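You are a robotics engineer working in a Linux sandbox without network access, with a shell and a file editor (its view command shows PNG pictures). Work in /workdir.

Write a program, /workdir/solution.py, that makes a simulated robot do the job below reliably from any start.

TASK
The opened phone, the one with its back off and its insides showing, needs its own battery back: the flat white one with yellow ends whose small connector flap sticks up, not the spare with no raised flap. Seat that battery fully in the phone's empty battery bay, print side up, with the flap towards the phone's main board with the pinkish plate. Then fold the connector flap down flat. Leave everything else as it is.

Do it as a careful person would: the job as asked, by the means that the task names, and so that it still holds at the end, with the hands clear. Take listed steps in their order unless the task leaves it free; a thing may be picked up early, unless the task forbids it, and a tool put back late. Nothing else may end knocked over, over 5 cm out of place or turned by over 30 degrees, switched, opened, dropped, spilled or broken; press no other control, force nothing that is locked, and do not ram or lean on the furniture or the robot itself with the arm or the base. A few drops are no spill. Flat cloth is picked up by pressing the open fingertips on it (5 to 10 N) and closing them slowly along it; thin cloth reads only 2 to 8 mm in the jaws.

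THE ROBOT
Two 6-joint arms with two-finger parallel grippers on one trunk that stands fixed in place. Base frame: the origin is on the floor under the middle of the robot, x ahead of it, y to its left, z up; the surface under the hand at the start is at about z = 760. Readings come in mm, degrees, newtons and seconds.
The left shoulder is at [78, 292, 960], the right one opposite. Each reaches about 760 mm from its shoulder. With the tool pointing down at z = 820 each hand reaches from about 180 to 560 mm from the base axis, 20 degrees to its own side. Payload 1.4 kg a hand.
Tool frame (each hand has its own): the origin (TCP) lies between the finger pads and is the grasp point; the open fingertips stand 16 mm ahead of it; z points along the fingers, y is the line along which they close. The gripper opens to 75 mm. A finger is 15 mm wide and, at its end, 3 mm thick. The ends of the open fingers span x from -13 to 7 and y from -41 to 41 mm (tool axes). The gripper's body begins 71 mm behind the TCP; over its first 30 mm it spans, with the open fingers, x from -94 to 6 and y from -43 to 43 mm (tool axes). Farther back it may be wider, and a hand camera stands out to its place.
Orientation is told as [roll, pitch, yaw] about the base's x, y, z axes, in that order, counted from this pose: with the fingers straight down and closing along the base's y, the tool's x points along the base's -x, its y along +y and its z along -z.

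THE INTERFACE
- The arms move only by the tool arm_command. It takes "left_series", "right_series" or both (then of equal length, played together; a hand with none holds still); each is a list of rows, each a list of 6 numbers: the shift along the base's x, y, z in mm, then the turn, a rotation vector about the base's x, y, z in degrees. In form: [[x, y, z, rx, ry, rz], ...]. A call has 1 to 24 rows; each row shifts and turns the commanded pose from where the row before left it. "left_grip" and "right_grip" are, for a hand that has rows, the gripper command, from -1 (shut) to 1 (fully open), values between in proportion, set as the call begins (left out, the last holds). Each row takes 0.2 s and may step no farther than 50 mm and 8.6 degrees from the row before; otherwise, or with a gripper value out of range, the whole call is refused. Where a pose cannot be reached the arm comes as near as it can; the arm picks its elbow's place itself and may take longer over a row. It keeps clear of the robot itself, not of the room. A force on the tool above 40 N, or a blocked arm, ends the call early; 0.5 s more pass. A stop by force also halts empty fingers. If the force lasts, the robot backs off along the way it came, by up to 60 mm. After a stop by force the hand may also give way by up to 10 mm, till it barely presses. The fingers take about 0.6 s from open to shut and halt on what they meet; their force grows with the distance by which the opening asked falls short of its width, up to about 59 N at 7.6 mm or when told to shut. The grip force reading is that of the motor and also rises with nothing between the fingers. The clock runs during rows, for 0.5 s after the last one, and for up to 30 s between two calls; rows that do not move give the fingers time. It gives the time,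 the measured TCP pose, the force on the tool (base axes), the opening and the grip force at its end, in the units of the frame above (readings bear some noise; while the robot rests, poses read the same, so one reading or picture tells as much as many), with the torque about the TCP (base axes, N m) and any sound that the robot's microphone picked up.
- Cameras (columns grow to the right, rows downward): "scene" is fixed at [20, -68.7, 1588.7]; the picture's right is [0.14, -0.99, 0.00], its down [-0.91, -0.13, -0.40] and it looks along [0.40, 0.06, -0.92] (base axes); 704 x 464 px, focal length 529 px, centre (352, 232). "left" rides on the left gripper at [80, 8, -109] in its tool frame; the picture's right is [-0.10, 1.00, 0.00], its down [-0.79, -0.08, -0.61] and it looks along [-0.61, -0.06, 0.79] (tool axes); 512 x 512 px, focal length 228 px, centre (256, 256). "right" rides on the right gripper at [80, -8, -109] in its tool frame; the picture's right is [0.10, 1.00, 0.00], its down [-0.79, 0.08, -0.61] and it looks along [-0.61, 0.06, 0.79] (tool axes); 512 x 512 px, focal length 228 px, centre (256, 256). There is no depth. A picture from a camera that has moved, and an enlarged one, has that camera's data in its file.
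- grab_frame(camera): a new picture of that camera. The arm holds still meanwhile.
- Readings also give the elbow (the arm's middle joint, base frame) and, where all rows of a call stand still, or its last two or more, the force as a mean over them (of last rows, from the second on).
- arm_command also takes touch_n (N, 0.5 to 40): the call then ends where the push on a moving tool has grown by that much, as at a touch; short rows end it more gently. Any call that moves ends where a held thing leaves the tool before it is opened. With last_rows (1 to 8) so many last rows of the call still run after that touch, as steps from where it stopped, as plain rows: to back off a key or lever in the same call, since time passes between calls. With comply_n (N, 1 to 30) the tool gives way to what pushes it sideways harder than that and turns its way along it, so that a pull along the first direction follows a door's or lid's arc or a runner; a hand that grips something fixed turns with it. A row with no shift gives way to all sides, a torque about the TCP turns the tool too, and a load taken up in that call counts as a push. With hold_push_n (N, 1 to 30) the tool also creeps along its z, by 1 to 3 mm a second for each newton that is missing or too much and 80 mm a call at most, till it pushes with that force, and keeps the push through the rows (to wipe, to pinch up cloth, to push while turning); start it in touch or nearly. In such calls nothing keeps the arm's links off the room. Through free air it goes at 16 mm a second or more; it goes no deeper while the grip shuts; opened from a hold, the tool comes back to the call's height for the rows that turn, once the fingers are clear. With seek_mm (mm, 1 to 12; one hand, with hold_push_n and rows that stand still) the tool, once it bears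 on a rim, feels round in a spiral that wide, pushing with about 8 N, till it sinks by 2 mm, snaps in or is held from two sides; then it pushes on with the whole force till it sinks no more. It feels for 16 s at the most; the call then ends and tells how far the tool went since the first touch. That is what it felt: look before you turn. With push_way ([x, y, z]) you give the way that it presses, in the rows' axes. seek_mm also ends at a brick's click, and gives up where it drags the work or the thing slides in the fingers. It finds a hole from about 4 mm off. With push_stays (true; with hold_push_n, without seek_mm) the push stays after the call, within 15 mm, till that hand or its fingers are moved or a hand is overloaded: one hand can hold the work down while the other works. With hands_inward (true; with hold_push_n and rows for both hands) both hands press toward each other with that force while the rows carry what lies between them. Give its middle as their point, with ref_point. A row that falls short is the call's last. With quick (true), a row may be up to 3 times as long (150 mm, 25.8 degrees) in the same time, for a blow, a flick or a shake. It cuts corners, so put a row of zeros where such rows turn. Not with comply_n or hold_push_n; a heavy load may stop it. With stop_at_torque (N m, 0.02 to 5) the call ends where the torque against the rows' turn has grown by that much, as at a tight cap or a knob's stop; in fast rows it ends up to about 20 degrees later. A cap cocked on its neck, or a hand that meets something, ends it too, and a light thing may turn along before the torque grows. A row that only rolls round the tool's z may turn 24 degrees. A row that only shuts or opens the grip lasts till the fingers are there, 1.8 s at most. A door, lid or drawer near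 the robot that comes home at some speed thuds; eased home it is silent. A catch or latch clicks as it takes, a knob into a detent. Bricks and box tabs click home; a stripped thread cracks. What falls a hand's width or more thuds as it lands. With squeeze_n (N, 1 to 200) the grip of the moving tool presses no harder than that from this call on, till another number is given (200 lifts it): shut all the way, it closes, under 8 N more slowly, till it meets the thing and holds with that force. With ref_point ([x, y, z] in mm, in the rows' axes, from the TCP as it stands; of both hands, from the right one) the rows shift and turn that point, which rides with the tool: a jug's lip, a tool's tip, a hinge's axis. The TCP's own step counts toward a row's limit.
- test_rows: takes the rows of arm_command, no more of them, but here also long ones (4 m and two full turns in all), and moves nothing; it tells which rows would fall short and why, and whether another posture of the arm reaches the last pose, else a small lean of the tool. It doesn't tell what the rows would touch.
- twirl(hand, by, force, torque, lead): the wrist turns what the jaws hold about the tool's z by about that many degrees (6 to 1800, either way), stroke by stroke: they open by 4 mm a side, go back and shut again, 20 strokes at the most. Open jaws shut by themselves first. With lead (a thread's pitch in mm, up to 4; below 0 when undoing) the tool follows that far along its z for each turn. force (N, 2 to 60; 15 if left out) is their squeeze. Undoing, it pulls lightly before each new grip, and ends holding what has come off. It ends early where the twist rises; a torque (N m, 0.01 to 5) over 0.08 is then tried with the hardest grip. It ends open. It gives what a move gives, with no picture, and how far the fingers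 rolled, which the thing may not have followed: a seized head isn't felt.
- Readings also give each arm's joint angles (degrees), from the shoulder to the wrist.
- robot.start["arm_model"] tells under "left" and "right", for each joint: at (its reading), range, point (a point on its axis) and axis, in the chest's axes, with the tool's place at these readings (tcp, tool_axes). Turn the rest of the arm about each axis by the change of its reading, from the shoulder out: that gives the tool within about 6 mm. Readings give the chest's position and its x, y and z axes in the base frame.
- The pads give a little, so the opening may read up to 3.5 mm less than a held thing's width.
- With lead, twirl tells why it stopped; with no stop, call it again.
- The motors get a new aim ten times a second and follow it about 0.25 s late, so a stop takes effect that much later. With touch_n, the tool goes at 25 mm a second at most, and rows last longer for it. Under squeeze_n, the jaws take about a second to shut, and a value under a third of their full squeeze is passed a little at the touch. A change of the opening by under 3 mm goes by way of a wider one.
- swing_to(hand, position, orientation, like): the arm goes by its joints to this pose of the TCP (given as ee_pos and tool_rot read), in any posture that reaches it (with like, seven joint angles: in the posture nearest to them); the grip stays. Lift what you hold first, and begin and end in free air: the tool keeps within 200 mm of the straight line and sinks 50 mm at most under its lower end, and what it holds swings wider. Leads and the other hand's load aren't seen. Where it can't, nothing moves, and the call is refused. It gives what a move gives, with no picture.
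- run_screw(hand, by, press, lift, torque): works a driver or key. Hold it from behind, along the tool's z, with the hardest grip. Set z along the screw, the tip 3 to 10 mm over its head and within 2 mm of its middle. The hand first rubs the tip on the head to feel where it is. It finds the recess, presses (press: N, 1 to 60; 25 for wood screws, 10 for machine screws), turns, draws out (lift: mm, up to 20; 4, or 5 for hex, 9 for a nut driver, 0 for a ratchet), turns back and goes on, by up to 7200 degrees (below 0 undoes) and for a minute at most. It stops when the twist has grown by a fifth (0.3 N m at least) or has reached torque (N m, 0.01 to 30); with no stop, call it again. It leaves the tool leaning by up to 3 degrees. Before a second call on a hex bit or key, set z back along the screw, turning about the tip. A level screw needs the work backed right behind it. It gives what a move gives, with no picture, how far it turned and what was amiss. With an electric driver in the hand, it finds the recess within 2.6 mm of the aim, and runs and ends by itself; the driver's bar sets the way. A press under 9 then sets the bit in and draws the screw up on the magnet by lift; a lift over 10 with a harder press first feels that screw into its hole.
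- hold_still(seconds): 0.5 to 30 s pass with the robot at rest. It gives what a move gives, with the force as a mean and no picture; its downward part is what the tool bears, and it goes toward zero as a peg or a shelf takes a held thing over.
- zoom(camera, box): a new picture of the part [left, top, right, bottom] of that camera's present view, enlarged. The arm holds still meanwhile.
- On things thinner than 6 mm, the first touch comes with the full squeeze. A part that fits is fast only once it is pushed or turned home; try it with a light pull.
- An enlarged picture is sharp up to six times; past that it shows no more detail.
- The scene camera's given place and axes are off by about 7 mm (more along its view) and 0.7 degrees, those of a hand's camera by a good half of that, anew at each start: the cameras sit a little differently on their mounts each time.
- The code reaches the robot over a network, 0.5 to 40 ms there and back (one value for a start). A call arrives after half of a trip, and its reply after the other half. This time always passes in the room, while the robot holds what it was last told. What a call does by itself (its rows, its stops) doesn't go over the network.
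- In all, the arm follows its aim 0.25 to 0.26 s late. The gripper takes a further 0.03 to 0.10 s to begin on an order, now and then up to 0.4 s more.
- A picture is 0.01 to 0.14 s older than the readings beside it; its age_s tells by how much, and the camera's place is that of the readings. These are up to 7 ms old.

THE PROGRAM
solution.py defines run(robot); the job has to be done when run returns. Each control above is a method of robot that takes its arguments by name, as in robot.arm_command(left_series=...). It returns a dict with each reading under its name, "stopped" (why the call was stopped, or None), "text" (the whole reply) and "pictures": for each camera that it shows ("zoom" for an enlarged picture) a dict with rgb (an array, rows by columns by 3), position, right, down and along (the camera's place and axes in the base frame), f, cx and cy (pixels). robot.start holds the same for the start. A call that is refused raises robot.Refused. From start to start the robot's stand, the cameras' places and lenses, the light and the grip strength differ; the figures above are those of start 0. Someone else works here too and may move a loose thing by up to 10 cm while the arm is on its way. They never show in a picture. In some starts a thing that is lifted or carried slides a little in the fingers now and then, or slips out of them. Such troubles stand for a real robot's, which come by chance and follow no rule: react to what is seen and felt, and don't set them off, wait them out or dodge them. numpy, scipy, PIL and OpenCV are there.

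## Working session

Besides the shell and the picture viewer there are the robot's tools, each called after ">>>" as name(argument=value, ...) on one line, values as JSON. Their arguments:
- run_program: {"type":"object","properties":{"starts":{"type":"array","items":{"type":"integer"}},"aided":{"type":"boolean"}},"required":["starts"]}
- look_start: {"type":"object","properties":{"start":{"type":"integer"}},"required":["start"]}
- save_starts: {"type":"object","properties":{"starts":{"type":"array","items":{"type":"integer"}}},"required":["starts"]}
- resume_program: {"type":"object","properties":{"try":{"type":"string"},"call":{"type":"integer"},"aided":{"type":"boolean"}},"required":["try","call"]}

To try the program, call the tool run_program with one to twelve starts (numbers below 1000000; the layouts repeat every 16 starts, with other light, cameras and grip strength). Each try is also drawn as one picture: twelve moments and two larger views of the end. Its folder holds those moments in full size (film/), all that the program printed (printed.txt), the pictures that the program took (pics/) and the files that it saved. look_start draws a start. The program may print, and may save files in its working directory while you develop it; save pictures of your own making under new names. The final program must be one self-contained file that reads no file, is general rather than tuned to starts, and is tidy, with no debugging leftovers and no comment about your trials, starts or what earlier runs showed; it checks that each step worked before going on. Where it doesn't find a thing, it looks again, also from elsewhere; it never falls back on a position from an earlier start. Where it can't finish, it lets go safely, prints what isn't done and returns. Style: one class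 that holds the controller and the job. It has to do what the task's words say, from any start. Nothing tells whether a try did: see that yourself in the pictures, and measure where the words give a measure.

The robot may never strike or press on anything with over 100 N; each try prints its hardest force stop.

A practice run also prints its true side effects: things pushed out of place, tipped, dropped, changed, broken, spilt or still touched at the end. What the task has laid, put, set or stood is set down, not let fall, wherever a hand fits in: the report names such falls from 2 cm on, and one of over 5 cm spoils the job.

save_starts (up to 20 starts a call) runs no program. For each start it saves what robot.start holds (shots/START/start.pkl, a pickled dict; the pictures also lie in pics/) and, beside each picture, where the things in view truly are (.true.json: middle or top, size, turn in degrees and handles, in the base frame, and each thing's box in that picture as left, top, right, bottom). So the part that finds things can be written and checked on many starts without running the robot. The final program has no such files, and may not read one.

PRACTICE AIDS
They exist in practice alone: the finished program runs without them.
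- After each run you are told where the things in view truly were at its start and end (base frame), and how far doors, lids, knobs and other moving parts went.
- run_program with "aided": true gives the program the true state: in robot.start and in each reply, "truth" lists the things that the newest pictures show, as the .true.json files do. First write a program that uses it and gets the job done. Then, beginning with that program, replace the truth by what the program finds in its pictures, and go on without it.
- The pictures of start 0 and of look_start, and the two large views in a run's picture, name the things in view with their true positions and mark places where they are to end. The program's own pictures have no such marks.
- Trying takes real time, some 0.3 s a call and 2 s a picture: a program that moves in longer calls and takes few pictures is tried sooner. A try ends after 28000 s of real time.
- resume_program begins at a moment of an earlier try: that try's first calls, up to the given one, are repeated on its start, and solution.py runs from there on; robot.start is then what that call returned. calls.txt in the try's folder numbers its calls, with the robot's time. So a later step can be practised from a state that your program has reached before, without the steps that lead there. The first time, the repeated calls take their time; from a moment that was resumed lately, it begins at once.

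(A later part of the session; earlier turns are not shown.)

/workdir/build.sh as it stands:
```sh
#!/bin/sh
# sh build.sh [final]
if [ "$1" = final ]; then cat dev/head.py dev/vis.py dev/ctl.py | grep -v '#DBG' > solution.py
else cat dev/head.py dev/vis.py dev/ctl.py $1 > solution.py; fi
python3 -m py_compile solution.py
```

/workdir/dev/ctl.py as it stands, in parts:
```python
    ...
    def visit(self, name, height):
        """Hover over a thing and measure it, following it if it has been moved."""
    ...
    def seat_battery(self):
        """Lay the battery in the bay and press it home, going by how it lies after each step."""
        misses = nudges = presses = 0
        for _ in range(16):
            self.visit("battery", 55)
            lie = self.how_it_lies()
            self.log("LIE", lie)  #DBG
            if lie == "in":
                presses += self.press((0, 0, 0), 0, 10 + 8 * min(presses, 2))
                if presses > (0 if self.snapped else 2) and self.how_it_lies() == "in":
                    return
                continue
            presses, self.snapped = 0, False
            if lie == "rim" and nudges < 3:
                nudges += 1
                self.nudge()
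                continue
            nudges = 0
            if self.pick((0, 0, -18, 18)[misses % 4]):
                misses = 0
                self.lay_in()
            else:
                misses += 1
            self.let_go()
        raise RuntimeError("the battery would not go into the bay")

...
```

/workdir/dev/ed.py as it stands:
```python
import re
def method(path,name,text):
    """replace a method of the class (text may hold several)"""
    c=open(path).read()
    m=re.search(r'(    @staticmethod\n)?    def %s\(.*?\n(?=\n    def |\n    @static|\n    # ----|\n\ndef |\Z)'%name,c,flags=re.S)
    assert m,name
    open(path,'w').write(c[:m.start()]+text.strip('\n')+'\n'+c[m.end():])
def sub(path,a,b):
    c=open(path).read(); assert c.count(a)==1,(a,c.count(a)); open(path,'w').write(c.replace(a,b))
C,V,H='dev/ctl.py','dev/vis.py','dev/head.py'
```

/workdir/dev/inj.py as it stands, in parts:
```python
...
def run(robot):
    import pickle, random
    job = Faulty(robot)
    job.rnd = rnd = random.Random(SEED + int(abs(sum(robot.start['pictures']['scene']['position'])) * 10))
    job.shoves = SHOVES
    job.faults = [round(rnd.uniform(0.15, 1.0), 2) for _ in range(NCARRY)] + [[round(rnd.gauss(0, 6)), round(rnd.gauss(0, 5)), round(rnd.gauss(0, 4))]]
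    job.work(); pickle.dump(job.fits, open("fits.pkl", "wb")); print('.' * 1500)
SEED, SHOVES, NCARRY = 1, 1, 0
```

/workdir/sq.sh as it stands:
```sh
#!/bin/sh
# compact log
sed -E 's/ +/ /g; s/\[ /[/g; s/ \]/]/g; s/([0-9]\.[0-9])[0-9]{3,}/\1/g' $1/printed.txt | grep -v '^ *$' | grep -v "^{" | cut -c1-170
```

>>> run_program(starts=[26,27,28,29,32,35])

```text
start 26: the program ran to its end; ended at 195 s after 189 calls; force stops 0; side effects: none; picture: runs/015_start26/film.png
truly, at the start (base frame, mm): opened phone middle [300.0, 37.0, 766.0], turned -101.0 degrees; dark blue phone middle [453.0, -142.0, 903.0], turned -120.0 degrees; multimeter hold button middle [321.0, -208.0, 799.0], slid to -0.0 (shut 0.0, open 2.0); screen glue tube middle [338.0, -125.0, 771.0], turned -171.0 degrees; glue tube cap middle [273.0, -136.0, 772.0], turned -171.0 degrees; black test probe middle [334.0, -179.0, 769.0], turned 179.0 degrees; multimeter dial middle [291.0, -225.0, 801.0], turned to 0.0 degrees (shut 0.0, open 225.0); red test probe middle [354.0, -158.0, 766.0], turned -160.0 degrees; looped white cable middle [383.0, -56.0, 770.0]; phone stand middle [456.0, -144.0, 835.0], turned -120.0 degrees; brass nozzle middle [378.0, -168.0, 766.0], turned -134.0 degrees; flux tin middle [399.0, -66.0, 768.0], turned -90.0 degrees; multimeter light button middle [318.0, -247.0, 799.0], slid to -0.0 (shut 0.0, open 2.0); multimeter middle [297.0, -226.0, 787.0], turned -95.0 degrees; red needle pick middle [435.0, -73.0, 765.0], turned -147.0 degrees; yellow jumper wire spool middle [405.0, -192.0, 769.0], turned -90.0 degrees
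truly, at the end (base frame, mm): opened phone middle [300.0, 37.0, 766.0], turned -101.0 degrees; battery connector middle [311.0, 77.0, 771.0], turned to -0.3 degrees (shut 0.0, open 70.0); multimeter dial middle [291.0, -225.0, 801.0], turned to 0.0 degrees (shut 0.0, open 225.0); multimeter hold button middle [321.0, -208.0, 799.0], slid to -0.0 (shut 0.0, open 2.0); multimeter light button middle [318.0, -247.0, 799.0], slid to -0.0 (shut 0.0, open 2.0); black test lead middle [213.0, -212.0, 787.0]; multimeter middle [297.0, -226.0, 787.0], turned -95.0 degrees; dark blue phone middle [453.0, -142.0, 903.0], turned -120.0 degrees; left mouse button middle [290.0, -285.0, 786.0], turned to -0.0 degrees (shut 0.0, open 1.0); solder reel middle [375.0, 283.0, 778.0], turned -90.0 degrees; mouse wheel middle [295.0, -295.0, 782.0], turned to 0.0 degrees (shut 0.0, open 360.0); right mouse button middle [292.0, -307.0, 786.0], turned to -0.0 degrees (shut 0.0, open 1.0); black test probe middle [334.0, -179.0, 769.0], turned 179.0 degrees; computer mouse middle [267.0, -299.0, 777.0], turned -83.0 degrees; glue tube cap middle [273.0, -136.0, 772.0], turned -171.0 degrees; red test probe middle [354.0, -158.0, 766.0], turned -160.0 degrees
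truly, parts that move: multimeter hold button slides from 0 (shut) to 2 (open) mm: -0 at the start, -0 to -0 on the way, -0 at the end; multimeter dial turns from 0 (shut) to 225 (open) degrees: 0 at the start, 0 to 0 on the way, 0 at the end; multimeter light button slides from 0 (shut) to 2 (open) mm: -0 at the start, -0 to -0 on the way, -0 at the end; left mouse button turns from 0 (shut) to 1 (open) degrees: -0 at the start, -0 to -0 on the way, -0 at the end; mouse wheel turns from 0 (shut) to 360 (open) degrees: 0 at the start, 0 to 0 on the way, 0 at the end; right mouse button turns from 0 (shut) to 1 (open) degrees: -0 at the start, -0 to -0 on the way, -0 at the end; battery connector turns from 0 (shut) to 70 (open) degrees: 40 at the start, -0.3 to 40 on the way, -0.3 at the end; opened phone volume button slides from 0 (shut) to 1 (open) mm: -0 at the start, -0 to -0 on the way, -0 at the end
 -1.013240001896179 [ 0.11 -0.21  0.2  -0.17  0.12  0.04]
    . 185.6 [305.73  77.91 786.52   0.41   1.48  79.57] lag [1.4 3.2 9.5] [0.2, 0.6, -2.3] 0.0 0.0 
    . 189.3 [296.3   52.61 814.06  -0.79   0.87   4.93] lag [ 2.4 -0.2  6.3] [3.6, 4.2, -1.4] 0.0 0.0 
  fit battery 12 1.0 [296.59  31.2  774.67  -0.17  -0.21  79.25]
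  flap 0.9 [-4 -2  0  2  4]
in bay [-0.32 -1.14  2.57 -0.21 -0.04 -0.18] [1.48 0.97] [2.66 2.43 2.71 2.49]
  fit battery 3 1.0 [296.57  31.21 774.65  -0.18  -0.29  79.26]
  fit phone 3 0.98 [296.53  30.97 774.73  -0.07  -0.19  79.3 ]
in bay [ 0.24  0.   -0.08 -0.11 -0.1  -0.04] [1.64 2.22] [-0.1  -0.22  0.06 -0.06]
The battery is seated and its flap lies flat.
    . 191.1 [293.09  50.76 851.17  -1.59   1.65   5.05] lag [3.  1.6 8.8] [0.8, 0.5, -1.5] 0.0 0.0 
    . 192.2 [259.94  52.4  913.66  -0.59   0.64   2.52] lag [-0.1 -1.8  6.3] [5.3, 5.2, 1.1] 0.0 0.1 
    . 195.2 [ 261.75 -217.63  987.86   -0.06    0.23    0.06] lag [-1.8 -2.4  2.1] [0.3, 1.6, 0.1] 0.0 0.1 
............................................................................................................................................................................................................................................................................................................................................................................................................................................................................................................................................................................................................................................................................................................................................................................................................................................................................................................................................................................................................................................................................................................................................................................................................................................................................................................................................................................................................................................................................................................................................................

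start 27: the program ran to its end; ended at 208 s after 188 calls; force stops 0; side effects: none; picture: runs/015_start27/film.png
truly, at the start (base frame, mm): opened phone middle [350.0, 37.0, 766.0], turned -101.0 degrees; battery connector middle [543.0, 25.0, 788.0], turned to 40.0 degrees (shut 0.0, open 70.0); multimeter hold button middle [371.0, -208.0, 799.0], slid to -0.0 (shut 0.0, open 2.0); dark blue phone middle [503.0, -142.0, 903.0], turned -120.0 degrees; multimeter dial middle [341.0, -225.0, 801.0], turned to 0.0 degrees (shut 0.0, open 225.0); multimeter light button middle [368.0, -247.0, 799.0], slid to -0.0 (shut 0.0, open 2.0); black test probe middle [384.0, -179.0, 769.0], turned 179.0 degrees; multimeter middle [347.0, -226.0, 787.0], turned -95.0 degrees; glue tube cap middle [323.0, -136.0, 772.0], turned -171.0 degrees; screen glue tube middle [388.0, -125.0, 771.0], turned -171.0 degrees; red test probe middle [404.0, -158.0, 766.0], turned -160.0 degrees; black test lead middle [263.0, -212.0, 787.0]; brass nozzle middle [428.0, -168.0, 766.0], turned -134.0 degrees; phone stand middle [506.0, -144.0, 835.0], turned -120.0 degrees; left mouse button middle [340.0, -285.0, 786.0], turned to -0.0 degrees (shut 0.0, open 1.0); yellow jumper wire spool middle [455.0, -192.0, 769.0], turned -90.0 degrees
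truly, at the end (base frame, mm): opened phone middle [350.0, 37.0, 766.0], turned -101.0 degrees; battery connector middle [361.0, 77.0, 771.0], turned to -0.4 degrees (shut 0.0, open 70.0); black test lead middle [263.0, -212.0, 787.0]; multimeter dial middle [341.0, -225.0, 801.0], turned to 0.0 degrees (shut 0.0, open 225.0); multimeter hold button middle [371.0, -208.0, 799.0], slid to -0.0 (shut 0.0, open 2.0); multimeter light button middle [368.0, -247.0, 799.0], slid to -0.0 (shut 0.0, open 2.0); multimeter middle [347.0, -226.0, 787.0], turned -95.0 degrees; left mouse button middle [340.0, -285.0, 786.0], turned to -0.0 degrees (shut 0.0, open 1.0); mouse wheel middle [345.0, -295.0, 782.0], turned to 0.0 degrees (shut 0.0, open 360.0); right mouse button middle [342.0, -307.0, 786.0], turned to -0.0 degrees (shut 0.0, open 1.0); computer mouse middle [317.0, -299.0, 777.0], turned -83.0 degrees; glue tube cap middle [323.0, -136.0, 772.0], turned -171.0 degrees; solder reel middle [425.0, 283.0, 778.0], turned -90.0 degrees; black test probe middle [384.0, -179.0, 769.0], turned 179.0 degrees; dark blue phone middle [503.0, -142.0, 903.0], turned -120.0 degrees; red test probe middle [404.0, -158.0, 766.0], turned -160.0 degrees
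truly, parts that move: battery connector turns from 0 (shut) to 70 (open) degrees: 40 at the start, -0.6 to 40 on the way, -0.4 at the end; multimeter hold button slides from 0 (shut) to 2 (open) mm: -0 at the start, -0 to -0 on the way, -0 at the end; multimeter dial turns from 0 (shut) to 225 (open) degrees: 0 at the start, 0 to 0 on the way, 0 at the end; multimeter light button slides from 0 (shut) to 2 (open) mm: -0 at the start, -0 to -0 on the way, -0 at the end; left mouse button turns from 0 (shut) to 1 (open) degrees: -0 at the start, -0 to -0 on the way, -0 at the end; mouse wheel turns from 0 (shut) to 360 (open) degrees: 0 at the start, 0 to 0 on the way, 0 at the end; right mouse button turns from 0 (shut) to 1 (open) degrees: -0 at the start, -0 to -0 on the way, -0 at the end; opened phone volume button slides from 0 (shut) to 1 (open) mm: -0 at the start, -0 to -0 on the way, -0 at the end
232 [-0.31  0.44  0.46  0.06 -4.96  0.14]
    . 197.5 [362.75  71.91 786.39   0.59  -3.56  81.2 ] lag [ 1.7  3.7 11.4] [-1.5, -1.7, -1.1] 0.0 22.2 
    . 201.3 [353.54  47.52 812.23   0.01   0.69   6.83] lag [ 3.5 -0.3  9.6] [9.9, 9.3, -0.3] 0.0 22.1 
  fit battery 12 1.0 [354.3   24.7  771.88  -0.02  -0.17  80.64]
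  flap 0.9 [-4 -2  0  2  4]
in bay [-0.76 -1.02 -1.79 -0.11 -0.12 -0.46] [0.89 0.87] [-1.82 -1.94 -1.63 -1.76]
  fit battery 3 1.0 [354.26  24.68 771.76  -0.03  -0.2   80.67]
  fit phone 3 0.96 [354.23  24.41 771.84   0.11  -0.16  80.77]
in bay [ 0.27  0.01 -0.09 -0.13 -0.03 -0.1 ] [1.58 2.17] [-0.04 -0.19  0.01 -0.14]
The battery is seated and its flap lies flat.
    . 203.2 [349.99  45.34 847.75  -0.5    1.7    7.17] lag [ 3.3  2.  12.3] [-5.9, -6.2, -2.0] 0.0 22.0 
    . 204.8 [259.46  45.11 910.72   0.22   0.62   4.25] lag [0.4 0.3 9.3] [6.1, 6.8, 0.7] 0.0 22.3 
    . 207.6 [ 259.28 -219.55  985.22    0.57    0.57    0.23] lag [ 0.6 -0.3  4.8] [5.1, 2.8, 2.3] 0.0 22.0 
............................................................................................................................................................................................................................................................................................................................................................................................................................................................................................................................................................................................................................................................................................................................................................................................................................................................................................................................................................................................................................................................................................................................................................................................................................................................................................................................................................................................................................................................................................................................................................

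start 28: the program ran to its end; ended at 266 s after 252 calls; force stops 0; side effects: none; picture: runs/015_start28/film.png
truly, at the start (base frame, mm): opened phone middle [300.0, 37.0, 766.0], turned -101.0 degrees; battery connector middle [493.0, 25.0, 788.0], turned to 40.0 degrees (shut 0.0, open 70.0); dark blue phone power button middle [440.0, -179.0, 921.0], slid to -0.0 (shut 0.0, open 1.0); dark blue phone middle [453.0, -142.0, 903.0], turned -120.0 degrees; phone stand middle [456.0, -144.0, 835.0], turned -120.0 degrees; multimeter hold button middle [321.0, -208.0, 799.0], slid to -0.0 (shut 0.0, open 2.0); screen glue tube middle [338.0, -125.0, 771.0], turned -171.0 degrees; brass nozzle middle [378.0, -168.0, 766.0], turned -134.0 degrees; red test probe middle [354.0, -158.0, 766.0], turned -160.0 degrees; black test probe middle [334.0, -179.0, 769.0], turned 179.0 degrees; multimeter dial middle [291.0, -225.0, 801.0], turned to 0.0 degrees (shut 0.0, open 225.0); yellow jumper wire spool middle [405.0, -192.0, 769.0], turned -90.0 degrees; multimeter light button middle [318.0, -247.0, 799.0], slid to -0.0 (shut 0.0, open 2.0); flux tin middle [399.0, -66.0, 768.0], turned -90.0 degrees; looped white cable middle [383.0, -56.0, 770.0]; glue tube cap middle [273.0, -136.0, 772.0], turned -171.0 degrees
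truly, at the end (base frame, mm): opened phone middle [300.0, 37.0, 766.0], turned -101.0 degrees; battery connector middle [311.0, 77.0, 771.0], turned to -0.4 degrees (shut 0.0, open 70.0); multimeter dial middle [291.0, -225.0, 801.0], turned to 0.0 degrees (shut 0.0, open 225.0); multimeter hold button middle [321.0, -208.0, 799.0], slid to -0.0 (shut 0.0, open 2.0); multimeter light button middle [318.0, -247.0, 799.0], slid to -0.0 (shut 0.0, open 2.0); black test lead middle [213.0, -212.0, 787.0]; dark blue phone middle [453.0, -142.0, 903.0], turned -120.0 degrees; multimeter middle [298.0, -225.0, 787.0], turned -95.0 degrees; solder reel middle [374.0, 283.0, 778.0], turned -90.0 degrees; left mouse button middle [290.0, -285.0, 786.0], turned to -0.0 degrees (shut 0.0, open 1.0); mouse wheel middle [295.0, -295.0, 782.0], turned to 0.0 degrees (shut 0.0, open 360.0); right mouse button middle [292.0, -307.0, 786.0], turned to -0.0 degrees (shut 0.0, open 1.0); black test probe middle [334.0, -179.0, 769.0], turned 179.0 degrees; computer mouse middle [267.0, -299.0, 777.0], turned -83.0 degrees; glue tube cap middle [273.0, -136.0, 772.0], turned -171.0 degrees; red test probe middle [354.0, -158.0, 766.0], turned -160.0 degrees
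truly, parts that move: battery connector turns from 0 (shut) to 70 (open) degrees: 40 at the start, -0.4 to 40 on the way, -0.4 at the end; dark blue phone power button slides from 0 (shut) to 1 (open) mm: -0 at the start, -0 to -0 on the way, -0 at the end; multimeter hold button slides from 0 (shut) to 2 (open) mm: -0 at the start, -0 to -0 on the way, -0 at the end; multimeter dial turns from 0 (shut) to 225 (open) degrees: 0 at the start, 0 to 0 on the way, 0 at the end; multimeter light button slides from 0 (shut) to 2 (open) mm: -0 at the start, -0 to -0 on the way, -0 at the end; left mouse button turns from 0 (shut) to 1 (open) degrees: -0 at the start, -0 to -0 on the way, -0 at the end; mouse wheel turns from 0 (shut) to 360 (open) degrees: 0 at the start, 0 to 0 on the way, 0 at the end; right mouse button turns from 0 (shut) to 1 (open) degrees: -0 at the start, -0 to -0 on the way, -0 at the end
0945 [-0.94 -0.41  0.63 -0.17  0.06  0.25]
    . 257.1 [307.08  69.16 787.25   0.16   1.56  76.29] lag [ 1.2  4.8 10. ] [-1.1, 0.7, -2.4] 0.0 37.9 
    . 260.8 [298.14  46.19 816.42  -0.88   0.42   1.83] lag [0.1 0.9 4.8] [3.7, 4.5, -0.2] 0.0 37.7 
  fit battery 12 1.0 [298.82  26.93 771.07   0.15  -0.24  76.06]
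  flap 0.87 [-4 -2  0  2  4]
in bay [ 2.46 -0.99 -1.44  0.13 -0.23 -0.17] [-0.65  1.12] [-1.69 -1.55 -1.34 -1.2 ]
  fit battery 3 0.95 [298.81  26.95 771.     0.08  -0.16  76.05]
  fit phone 3 0.98 [298.74  26.68 771.22   0.45  -0.29  76.  ]
in bay [ 0.28 -0.01 -0.22 -0.37  0.13  0.05] [1.59 2.21] [ 0.09 -0.32 -0.11 -0.52]
The battery is seated and its flap lies flat.
    . 262.6 [296.8   42.95 853.74  -1.39   0.91   1.71] lag [1.2 3.1 6.3] [0.8, 0.9, -2.1] 0.0 38.0 
    . 263.8 [262.64  40.95 913.91  -0.4    0.06   0.69] lag [-2.6  1.9  6.1] [1.2, 0.6, -0.2] 0.0 38.3 
    . 266.5 [ 262.42 -219.43  990.11    0.06   -0.23   -0.29] lag [-2.3 -0.6 -0.1] [1.9, 1.0, 1.3] 0.0 38.4 
............................................................................................................................................................................................................................................................................................................................................................................................................................................................................................................................................................................................................................................................................................................................................................................................................................................................................................................................................................................................................................................................................................................................................................................................................................................................................................................................................................................................................................................................................................................................................................

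start 29: the program ran to its end; ended at 191 s after 178 calls; force stops 0; side effects: none; picture: runs/015_start29/film.png
truly, at the start (base frame, mm): opened phone middle [350.0, 37.0, 766.0], turned -101.0 degrees; glue tube cap middle [323.0, -136.0, 772.0], turned -171.0 degrees; screen glue tube middle [388.0, -125.0, 771.0], turned -171.0 degrees; multimeter hold button middle [371.0, -208.0, 799.0], slid to -0.0 (shut 0.0, open 2.0); dark blue phone middle [503.0, -142.0, 903.0], turned -120.0 degrees; multimeter dial middle [341.0, -225.0, 801.0], turned to 0.0 degrees (shut 0.0, open 225.0); black test probe middle [384.0, -179.0, 769.0], turned 179.0 degrees; red test probe middle [404.0, -158.0, 766.0], turned -160.0 degrees; black test lead middle [263.0, -212.0, 787.0]; looped white cable middle [433.0, -56.0, 770.0]; multimeter middle [348.0, -225.0, 787.0], turned -95.0 degrees; flux tin middle [449.0, -66.0, 768.0], turned -90.0 degrees; screen film middle [351.0, 42.0, 762.0], turned -101.0 degrees; multimeter light button middle [368.0, -247.0, 799.0], slid to -0.0 (shut 0.0, open 2.0); brass nozzle middle [428.0, -168.0, 766.0], turned -134.0 degrees; red rubber work mat middle [389.0, 35.0, 761.0], turned -90.0 degrees
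truly, at the end (base frame, mm): opened phone middle [350.0, 37.0, 766.0], turned -101.0 degrees; battery connector middle [361.0, 77.0, 771.0], turned to -0.1 degrees (shut 0.0, open 70.0); black test lead middle [263.0, -212.0, 787.0]; multimeter dial middle [341.0, -225.0, 801.0], turned to 0.0 degrees (shut 0.0, open 225.0); multimeter hold button middle [371.0, -208.0, 799.0], slid to -0.0 (shut 0.0, open 2.0); multimeter light button middle [368.0, -247.0, 799.0], slid to -0.0 (shut 0.0, open 2.0); multimeter middle [348.0, -225.0, 787.0], turned -95.0 degrees; left mouse button middle [340.0, -285.0, 786.0], turned to -0.0 degrees (shut 0.0, open 1.0); mouse wheel middle [345.0, -295.0, 782.0], turned to 0.0 degrees (shut 0.0, open 360.0); right mouse button middle [342.0, -307.0, 786.0], turned to -0.0 degrees (shut 0.0, open 1.0); computer mouse middle [317.0, -299.0, 777.0], turned -83.0 degrees; glue tube cap middle [323.0, -136.0, 772.0], turned -171.0 degrees; solder reel middle [424.0, 283.0, 778.0], turned -90.0 degrees; black test probe middle [384.0, -179.0, 769.0], turned 179.0 degrees; dark blue phone middle [503.0, -142.0, 903.0], turned -120.0 degrees; red test probe middle [404.0, -158.0, 766.0], turned -160.0 degrees
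truly, parts that move: multimeter hold button slides from 0 (shut) to 2 (open) mm: -0 at the start, -0 to -0 on the way, -0 at the end; multimeter dial turns from 0 (shut) to 225 (open) degrees: 0 at the start, 0 to 0 on the way, 0 at the end; multimeter light button slides from 0 (shut) to 2 (open) mm: -0 at the start, -0 to -0 on the way, -0 at the end; left mouse button turns from 0 (shut) to 1 (open) degrees: -0 at the start, -0 to -0 on the way, -0 at the end; mouse wheel turns from 0 (shut) to 360 (open) degrees: 0 at the start, 0 to 0 on the way, 0 at the end; right mouse button turns from 0 (shut) to 1 (open) degrees: -0 at the start, -0 to -0 on the way, -0 at the end; battery connector turns from 0 (shut) to 70 (open) degrees: 40 at the start, -0.1 to 40 on the way, -0.1 at the end; opened phone power button slides from 0 (shut) to 1 (open) mm: -0 at the start, -0 to -0 on the way, -0 at the end
387530695087 [-0.37 -0.13  0.51  0.06 -5.11  0.18]
    . 181.1 [362.14  66.82 788.3    0.46  -4.12  78.84] lag [1.2 2.6 9. ] [5.5, 6.6, -1.9] 0.5 0.1 
    . 184.8 [352.16  41.72 814.15  -0.69   0.69   4.24] lag [ 2.3 -0.3  7.2] [2.5, 4.4, -1.1] 0.5 0.1 
  fit battery 12 1.0 [351.76  20.86 772.75   0.26  -0.15  78.46]
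  flap 0.93 [-4 -2  0  2  4]
in bay [ 0.32 -0.7  -0.62  0.32 -0.08 -0.32] [1.41 1.3 ] [-0.86 -0.51 -0.73 -0.38]
  fit battery 3 1.0 [351.76  20.87 772.73   0.27  -0.18  78.48]
  fit phone 3 0.97 [351.72  20.63 772.8    0.35  -0.14  78.51]
in bay [ 0.24  0.01 -0.08 -0.09 -0.04 -0.04] [1.64 2.22] [-0.06 -0.16  0.   -0.09]
The battery is seated and its flap lies flat.
    . 186.6 [347.85  39.81 850.48  -1.38   1.51   4.17] lag [4.1 1.7 9.5] [-7.1, -6.8, -2.4] 0.5 0.1 
    . 188.3 [262.    39.19 913.54  -0.51   0.18   2.12] lag [-2.   0.5  6.5] [6.6, 8.7, 1.8] 0.5 0.0 
    . 191.0 [ 260.65 -218.2   988.73    0.17   -0.06   -0.17] lag [-0.6 -1.8  1.3] [1.9, 2.7, 2.0] 0.5 0.0 
............................................................................................................................................................................................................................................................................................................................................................................................................................................................................................................................................................................................................................................................................................................................................................................................................................................................................................................................................................................................................................................................................................................................................................................................................................................................................................................................................................................................................................................................................................................................................................

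start 32: the program ran to its end; ended at 179 s after 166 calls; force stops 0; side effects: none; picture: runs/015_start32/film.png
truly, at the start (base frame, mm): opened phone middle [300.0, -13.0, 766.0], turned -101.0 degrees; battery connector middle [493.0, -25.0, 788.0], turned to 40.0 degrees (shut 0.0, open 70.0); dark blue phone middle [453.0, -192.0, 903.0], turned -120.0 degrees; multimeter hold button middle [321.0, -258.0, 799.0], slid to -0.0 (shut 0.0, open 2.0); multimeter dial middle [291.0, -275.0, 801.0], turned to 0.0 degrees (shut 0.0, open 225.0); multimeter light button middle [318.0, -297.0, 799.0], slid to -0.0 (shut 0.0, open 2.0); phone stand middle [456.0, -194.0, 835.0], turned -120.0 degrees; black test probe middle [334.0, -229.0, 769.0], turned 179.0 degrees; red test probe middle [354.0, -208.0, 766.0], turned -160.0 degrees; screen glue tube middle [338.0, -175.0, 771.0], turned -171.0 degrees; multimeter middle [297.0, -276.0, 787.0], turned -95.0 degrees; brass nozzle middle [378.0, -218.0, 766.0], turned -134.0 degrees; glue tube cap middle [273.0, -186.0, 772.0], turned -171.0 degrees; yellow jumper wire spool middle [405.0, -242.0, 769.0], turned -90.0 degrees; looped white cable middle [383.0, -106.0, 770.0]; white screwdriver middle [399.0, -299.0, 765.0], turned 100.0 degrees
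truly, at the end (base frame, mm): opened phone middle [299.0, -13.0, 766.0], turned -101.0 degrees; battery connector middle [310.0, 27.0, 771.0], turned to -0.4 degrees (shut 0.0, open 70.0); multimeter dial middle [291.0, -275.0, 801.0], turned to 0.0 degrees (shut 0.0, open 225.0); multimeter hold button middle [321.0, -258.0, 799.0], slid to -0.0 (shut 0.0, open 2.0); dark blue phone middle [453.0, -192.0, 903.0], turned -120.0 degrees; multimeter light button middle [318.0, -297.0, 799.0], slid to -0.0 (shut 0.0, open 2.0); black test lead middle [213.0, -262.0, 787.0]; multimeter middle [297.0, -276.0, 787.0], turned -95.0 degrees; glue tube cap middle [273.0, -186.0, 772.0], turned -171.0 degrees; solder reel middle [375.0, 233.0, 778.0], turned -90.0 degrees; black test probe middle [334.0, -229.0, 769.0], turned 179.0 degrees; left mouse button middle [290.0, -335.0, 786.0], turned to -0.0 degrees (shut 0.0, open 1.0); screen glue tube middle [338.0, -175.0, 771.0], turned -171.0 degrees; red test probe middle [354.0, -208.0, 766.0], turned -160.0 degrees; mouse wheel middle [295.0, -345.0, 782.0], turned to 0.0 degrees (shut 0.0, open 360.0); right mouse button middle [292.0, -357.0, 786.0], turned to -0.0 degrees (shut 0.0, open 1.0)
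truly, parts that move: battery connector turns from 0 (shut) to 70 (open) degrees: 40 at the start, -0.4 to 40 on the way, -0.4 at the end; multimeter hold button slides from 0 (shut) to 2 (open) mm: -0 at the start, -0 to -0 on the way, -0 at the end; multimeter dial turns from 0 (shut) to 225 (open) degrees: 0 at the start, 0 to 0 on the way, 0 at the end; multimeter light button slides from 0 (shut) to 2 (open) mm: -0 at the start, -0 to -0 on the way, -0 at the end; left mouse button turns from 0 (shut) to 1 (open) degrees: -0 at the start, -0 to -0 on the way, -0 at the end; mouse wheel turns from 0 (shut) to 360 (open) degrees: 0 at the start, 0 to 0 on the way, 0 at the end; right mouse button turns from 0 (shut) to 1 (open) degrees: -0 at the start, -0 to -0 on the way, -0 at the end; opened phone volume button slides from 0 (shut) to 1 (open) mm: -0 at the start, -0 to -0 on the way, -0 at the end
4.26  37.89 783.91  -0.03   0.75  80.56] lag [1.4 2.8 8.1] [-0.2, 0.7, -2.1] 0.0 44.9 
    . 173.4 [295.85   9.89 811.46  -0.52   0.49   5.74] lag [ 1.  -0.8  4.5] [1.3, 3.1, -1.2] 0.0 44.9 
  fit battery 12 1.0 [294.67 -12.54 771.46  -0.62  -0.7   80.08]
  flap 0.87 [-4 -2  0  2  4]
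in bay [-0.99 -2.96  3.19 -0.58 -0.42 -0.14] [ 0.83 -0.82] [3.19 2.55 3.83 3.19]
  fit battery 3 1.0 [294.7  -12.53 771.44  -0.63  -0.74  80.1 ]
  fit phone 3 0.2 [289.19 -11.89 771.43  -0.3   -0.88  80.04]
  fit phone 6 0.99 [294.64 -12.81 771.54  -0.5   -0.74  80.04]
in bay [ 0.28 -0.01 -0.1  -0.13  0.    0.05] [1.59 2.2 ] [-0.03 -0.17 -0.04 -0.18]
The battery is seated and its flap lies flat.
    . 175.4 [293.32   8.41 852.36  -1.42   1.39   5.75] lag [2.3 1.2 7.6] [-1.2, -1.4, -2.4] 0.0 45.3 
    . 176.5 [260.85   9.21 916.56  -0.23   0.09   2.92] lag [-0.9 -0.9  3.4] [4.7, 4.4, 1.4] 0.0 45.5 
    . 179.0 [ 262.53 -217.36  988.25   -0.23   -0.23   -0.23] lag [-2.5 -2.7  1.7] [2.7, 0.9, 0.8] 0.0 45.3 
............................................................................................................................................................................................................................................................................................................................................................................................................................................................................................................................................................................................................................................................................................................................................................................................................................................................................................................................................................................................................................................................................................................................................................................................................................................................................................................................................................................................................................................................................................................................................................

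start 35: the program ran to its end; ended at 180 s after 171 calls; force stops 0; side effects: none; picture: runs/015_start35/film.png
truly, at the start (base frame, mm): opened phone middle [300.0, -13.0, 766.0], turned -101.0 degrees; battery connector middle [493.0, -25.0, 788.0], turned to 40.0 degrees (shut 0.0, open 70.0); solder reel middle [375.0, 233.0, 778.0], turned -90.0 degrees; dark blue phone middle [453.0, -192.0, 903.0], turned -120.0 degrees; sleeved phone display middle [464.0, 207.0, 782.0], turned -147.0 degrees; black USB plug middle [421.0, 263.0, 765.0], turned 55.0 degrees; steel shim middle [407.0, 267.0, 761.0], turned -89.0 degrees; thin blue wire middle [492.0, 147.0, 773.0]; heat tape roll middle [447.0, 261.0, 766.0], turned -90.0 degrees; glue tube cap middle [273.0, -186.0, 772.0], turned -171.0 degrees; screen glue tube middle [338.0, -175.0, 771.0], turned -171.0 degrees; multimeter hold button middle [321.0, -258.0, 799.0], slid to -0.0 (shut 0.0, open 2.0); red tape liner middle [465.0, 84.0, 762.0], turned -160.0 degrees; looped white cable middle [383.0, -106.0, 770.0]; red spares box middle [506.0, 186.0, 769.0], turned -142.0 degrees; multimeter dial middle [291.0, -275.0, 801.0], turned to 0.0 degrees (shut 0.0, open 225.0)
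truly, at the end (base frame, mm): opened phone middle [300.0, -13.0, 766.0], turned -101.0 degrees; battery connector middle [311.0, 27.0, 771.0], turned to -0.1 degrees (shut 0.0, open 70.0); multimeter dial middle [291.0, -275.0, 801.0], turned to 0.0 degrees (shut 0.0, open 225.0); dark blue phone middle [452.0, -194.0, 903.0], turned -121.0 degrees; multimeter hold button middle [321.0, -258.0, 799.0], slid to -0.0 (shut 0.0, open 2.0); black test lead middle [213.0, -262.0, 787.0]; multimeter light button middle [318.0, -297.0, 799.0], slid to -0.0 (shut 0.0, open 2.0); glue tube cap middle [273.0, -186.0, 772.0], turned -171.0 degrees; multimeter middle [297.0, -276.0, 787.0], turned -95.0 degrees; solder reel middle [375.0, 233.0, 778.0], turned -90.0 degrees; black test probe middle [334.0, -229.0, 769.0], turned 179.0 degrees; screen glue tube middle [338.0, -175.0, 771.0], turned -171.0 degrees; red test probe middle [354.0, -208.0, 766.0], turned -160.0 degrees; left mouse button middle [290.0, -335.0, 786.0], turned to -0.0 degrees (shut 0.0, open 1.0); mouse wheel middle [295.0, -345.0, 782.0], turned to 0.0 degrees (shut 0.0, open 360.0); steel shim middle [407.0, 267.0, 761.0], turned -89.0 degrees
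truly, parts that move: battery connector turns from 0 (shut) to 70 (open) degrees: 40 at the start, -0.1 to 40 on the way, -0.1 at the end; multimeter hold button slides from 0 (shut) to 2 (open) mm: -0 at the start, -0 to -0 on the way, -0 at the end; multimeter dial turns from 0 (shut) to 225 (open) degrees: 0 at the start, 0 to 0 on the way, 0 at the end; multimeter light button slides from 0 (shut) to 2 (open) mm: -0 at the start, -0 to -0 on the way, -0 at the end; left mouse button turns from 0 (shut) to 1 (open) degrees: -0 at the start, -0 to -0 on the way, -0 at the end; mouse wheel turns from 0 (shut) to 360 (open) degrees: 0 at the start, 0 to 0 on the way, 0 at the end; right mouse button turns from 0 (shut) to 1 (open) degrees: -0 at the start, -0 to -0 on the way, -0 at the end; opened phone volume button slides from 0 (shut) to 1 (open) mm: -0 at the start, -0 to -0 on the way, -0 at the end
689318168 [-1.12  0.38  0.51 -0.01  0.38  0.26]
    . 170.9 [314.5   12.74 787.99   0.79   0.98  81.5 ] lag [1.6 3.2 8.1] [-0.8, 0.7, -2.6] 0.0 40.0 
    . 174.7 [307.79 -12.89 814.78   0.05   0.86   7.07] lag [1.7 0.8 5.2] [1.1, 2.1, -1.0] 0.0 40.4 
  fit battery 12 1.0 [302.39 -32.05 771.45   0.33  -0.79  80.97]
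  flap 0.88 [-4 -2  0  2  4]
in bay [-0.68  0.37  0.3  -0.32 -0.42 -0.58] [0.9  1.44] [ 0.15 -0.2   0.8   0.44]
  fit battery 3 1.0 [302.41 -32.05 771.4    0.25  -0.85  80.98]
  fit phone 3 0.98 [302.3  -32.3  771.58   0.41  -0.86  81.31]
in bay [ 0.26 -0.07 -0.18 -0.17  0.01 -0.32] [1.47 1.94] [-0.09 -0.27 -0.1  -0.28]
The battery is seated and its flap lies flat.
    . 176.6 [305.77 -15.25 852.    -0.46   1.38   7.18] lag [1.9 2.2 8. ] [0.2, 0.6, -2.8] 0.0 39.9 
    . 177.9 [261.83 -15.1  914.77  -0.13   0.35   3.78] lag [-1.9 -0.2  5.2] [2.8, 1.2, -1.3] 0.0 39.9 
    . 180.2 [ 261.98 -217.25  988.16    0.29    0.17    0.06] lag [-2.  -2.7  1.8] [1.9, 2.2, -0.7] 0.0 39.7 
............................................................................................................................................................................................................................................................................................................................................................................................................................................................................................................................................................................................................................................................................................................................................................................................................................................................................................................................................................................................................................................................................................................................................................................................................................................................................................................................................................................................................................................................................................................................................................
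```

```bash
cd /workdir && for s in 26 27 28 29 32 35; do echo "== $s" $(sh sq.sh runs/015_start$s | grep -B1 -E "INJ|LIE|SHOVE|left the" | grep -E "INJ|LIE|in bay|SHOVE|left the" | sed -E 's/(in bay \[[^]]*\]).*/\1/' | cut -c1-60| tr '\n' ' '); done; sh sq.sh runs/015_start35 | grep -A16 "SHOVE battery" | cut -c1-120
```

```text
== 26 SHOVE battery [43. -32. 0.] LIE elsewhere SHOVE phone [52. 43. 0.] LIE elsewhere INJECT [-1, 6, -5] in bay [-0.84 6.16 4.39 0.14 0.23 -5.01] LIE elsewhere in bay [-1.03 -0.65 -0.03 -0.2 0.22 -0.08] LIE in
== 27 SHOVE battery [67. 41. 0.] LIE elsewhere SHOVE phone [-68. 71. 0.] LIE elsewhere INJECT [9, 7, -1] in bay [9.76 7.59 4.45 0.84 -0.2 -1.1] LIE elsewhere in bay [-0.13 -0.75 -0.04 -0.24 0.28 -0.11] LIE in
== 28 SHOVE battery [87. -21. 0.] LIE elsewhere SHOVE phone [-29. 31. 0.] . 66.8 [430.55 19.89 799.11 2.98 -9.45 20.75] lag [16.2 -4. LIE elsewhere INJECT [-8, 3, 5] . 102.7 [345.01 25.6 798.61 -1.32 -5.22 53.09] lag [-45.8 - LIE elsewhere . 144.7 [320.72 26.79 799.04 2.12 0.62 64.79] lag [-22.5 -1 LIE elsewhere . 174.4 [337.34 19.02 793.56 5.34 3.27 59.1] lag [-1.1 1.7 LIE elsewhere in bay [0.39 -0.51 0.17 -0.32 0.39 0.08] LIE in
== 29 SHOVE battery [7. -72. 0.] LIE elsewhere SHOVE phone [-62. -49. 0.] LIE elsewhere INJECT [-2, -7, 1] in bay [-2.32 -7.45 4.47 -0.48 0.21 1.15] LIE elsewhere in bay [0.45 1. -0.05 -0.18 0.26 -0.03] LIE in
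== 32 SHOVE battery [-28. -66. 0.] LIE elsewhere SHOVE phone [25. 48. 0.] LIE elsewhere INJECT [10, -6, -3] in bay [10.51 -5.05 4.34 -0.72 -0.12 -2.99] LIE elsewhere in bay [0.09 -0.08 -0.1 -0.04 0.2 0.06] LIE in
== 35 SHOVE battery [-2. -73. 0.] LIE elsewhere SHOVE phone [-22. -47. 0.] LIE elsewhere INJECT [-1, 5, 5] in bay [-0.14 4.79 4.29 0.33 -0.1 5.37] LIE elsewhere in bay [0.31 -0.57 0.05 -0.22 0.31 -0.3] LIE in
SHOVE battery [-2. -73. 0.]
lean (0, 0, 0) [22.22]
 . 19.9 [429.2 -107.27 836.05 0.23 -0.29 1.15] lag [1.6 -4.9 -2.5] [-10.3, -4.8, -0.4] 75.0 0.2 
 fit battery 24 0.0 [430.87 -112.09 778.25 4.49 -0.2 1.02]
 . 21.9 [426.97 -107.99 880.49 -0.19 0.92 1.09] lag [1.9 0.6 8.1] [-0.1, 1.0, -1.9] 75.0 0.0 
 match right battery 0.56 [443.32 -40.85 778.59 0. 0. -162.]
 fit battery 12 0.09 [441.43 -53.24 781.04 -2.88 1.83 -161.71]
 fit battery 6 0.06 [445.04 -52.06 781.41 -0.41 2.74 -161.83]
 match right battery 0.54 [449.46 -36.68 778.59 0. 0. 12.]
 fit battery 12 1.0 [444.73 -38.99 787.59 3.5 0.19 18.41]
 flap -0.0 [-4 -2 0 2 4 6 8 10 12 14 16 18 20 22 24 26 28 30 32 34 36 38 40 42 44 46 48 50 52 54 56 58 60 62 64 66 68 70
lean (0, -5, 0) [-8.81 16.32]
 . 25.3 [446.49 -38.25 847.59 0.3 -5.17 18.05] lag [-1.8 -0.6 -4.6] [7.6, 4.0, 1.7] 75.0 0.0 
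 fit battery 24 1.0 [450.54 -40.43 784.53 2.67 0.1 18.83]
in bay [13.37 -143.86 15.06 2.67 0.1 -62.64] [-15.86 -163.52] [13.66 16.61 13.5 16.46]
in bay [0. 0. -0. 0. 0. 0.] [1.9 2.25] [-0. -0. -0. -0.]
 fit battery 3 1.0 [449.91 -40.95 784.99 2.6 0.24 18.82]
```

```bash
cd /workdir && python3 - <<'EOF'
import sys; sys.path.insert(0,'dev')
from ed import *
sub(C,'for _ in range(16):\n            self.visit("battery", 55)','for _ in range(24):\n            self.visit("battery", 55)')
sub('dev/inj.py','[[round(rnd.gauss(0, 6)), round(rnd.gauss(0, 5)), round(rnd.gauss(0, 4))]]','[[v * rnd.choice((-1, 1)) for v in rnd.choice([(2, 3, 3), (1, 4, 2), (4, 1, 0), (8, 1, 2), (1, 1, 4), (4, 3, 2), (0, 4, 0), (15, 0, 1)])]]')
sub('dev/inj.py','SEED, SHOVES, NCARRY = 1, 1, 0','SEED, SHOVES, NCARRY = 2, 0, 0')
sub('dev/inj.py',"print('.' * 1500)","print('\\n'.join(['.'] * 3))")
EOF
sh build.sh dev/inj.py; sh sq.sh runs/015_start28 | grep -B5 "^ . 174.4" | cut -c1-130
```

```text
 . 168.9 [337.74 22.08 775.02 5.27 2.06 59.39] lag [-5.4 2.5 1.2] [2.5, 1.2, 0.2] 74.9 0.0 
 . 169.6 [336.94 21.58 773.02 5.27 2.06 59.39] lag [-5.3 2.5 1.9] [7.6, 6.7, -1.7] 74.9 0.1 
 fit battery 3 1.0 [336.48 21.86 776.46 5.42 2.24 59.45]
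before grip [0.12 -0.86 -0.27] [0.12 -0.86 -3.37 -0.16 -0.18 -0.03]
 . 172.1 [336.41 20.93 772.23 5.25 2.25 59.39] lag [-4.8 3.1 2.7] [-0.2, -1.0, 0.2] 63.2 25.2 
 . 174.4 [337.34 19.02 793.56 5.34 3.27 59.1] lag [-1.1 1.7 9.4] [-0.1, -0.9, 0.2] 55.0 0.1 stopped in row 6 (right hand): the hel
```

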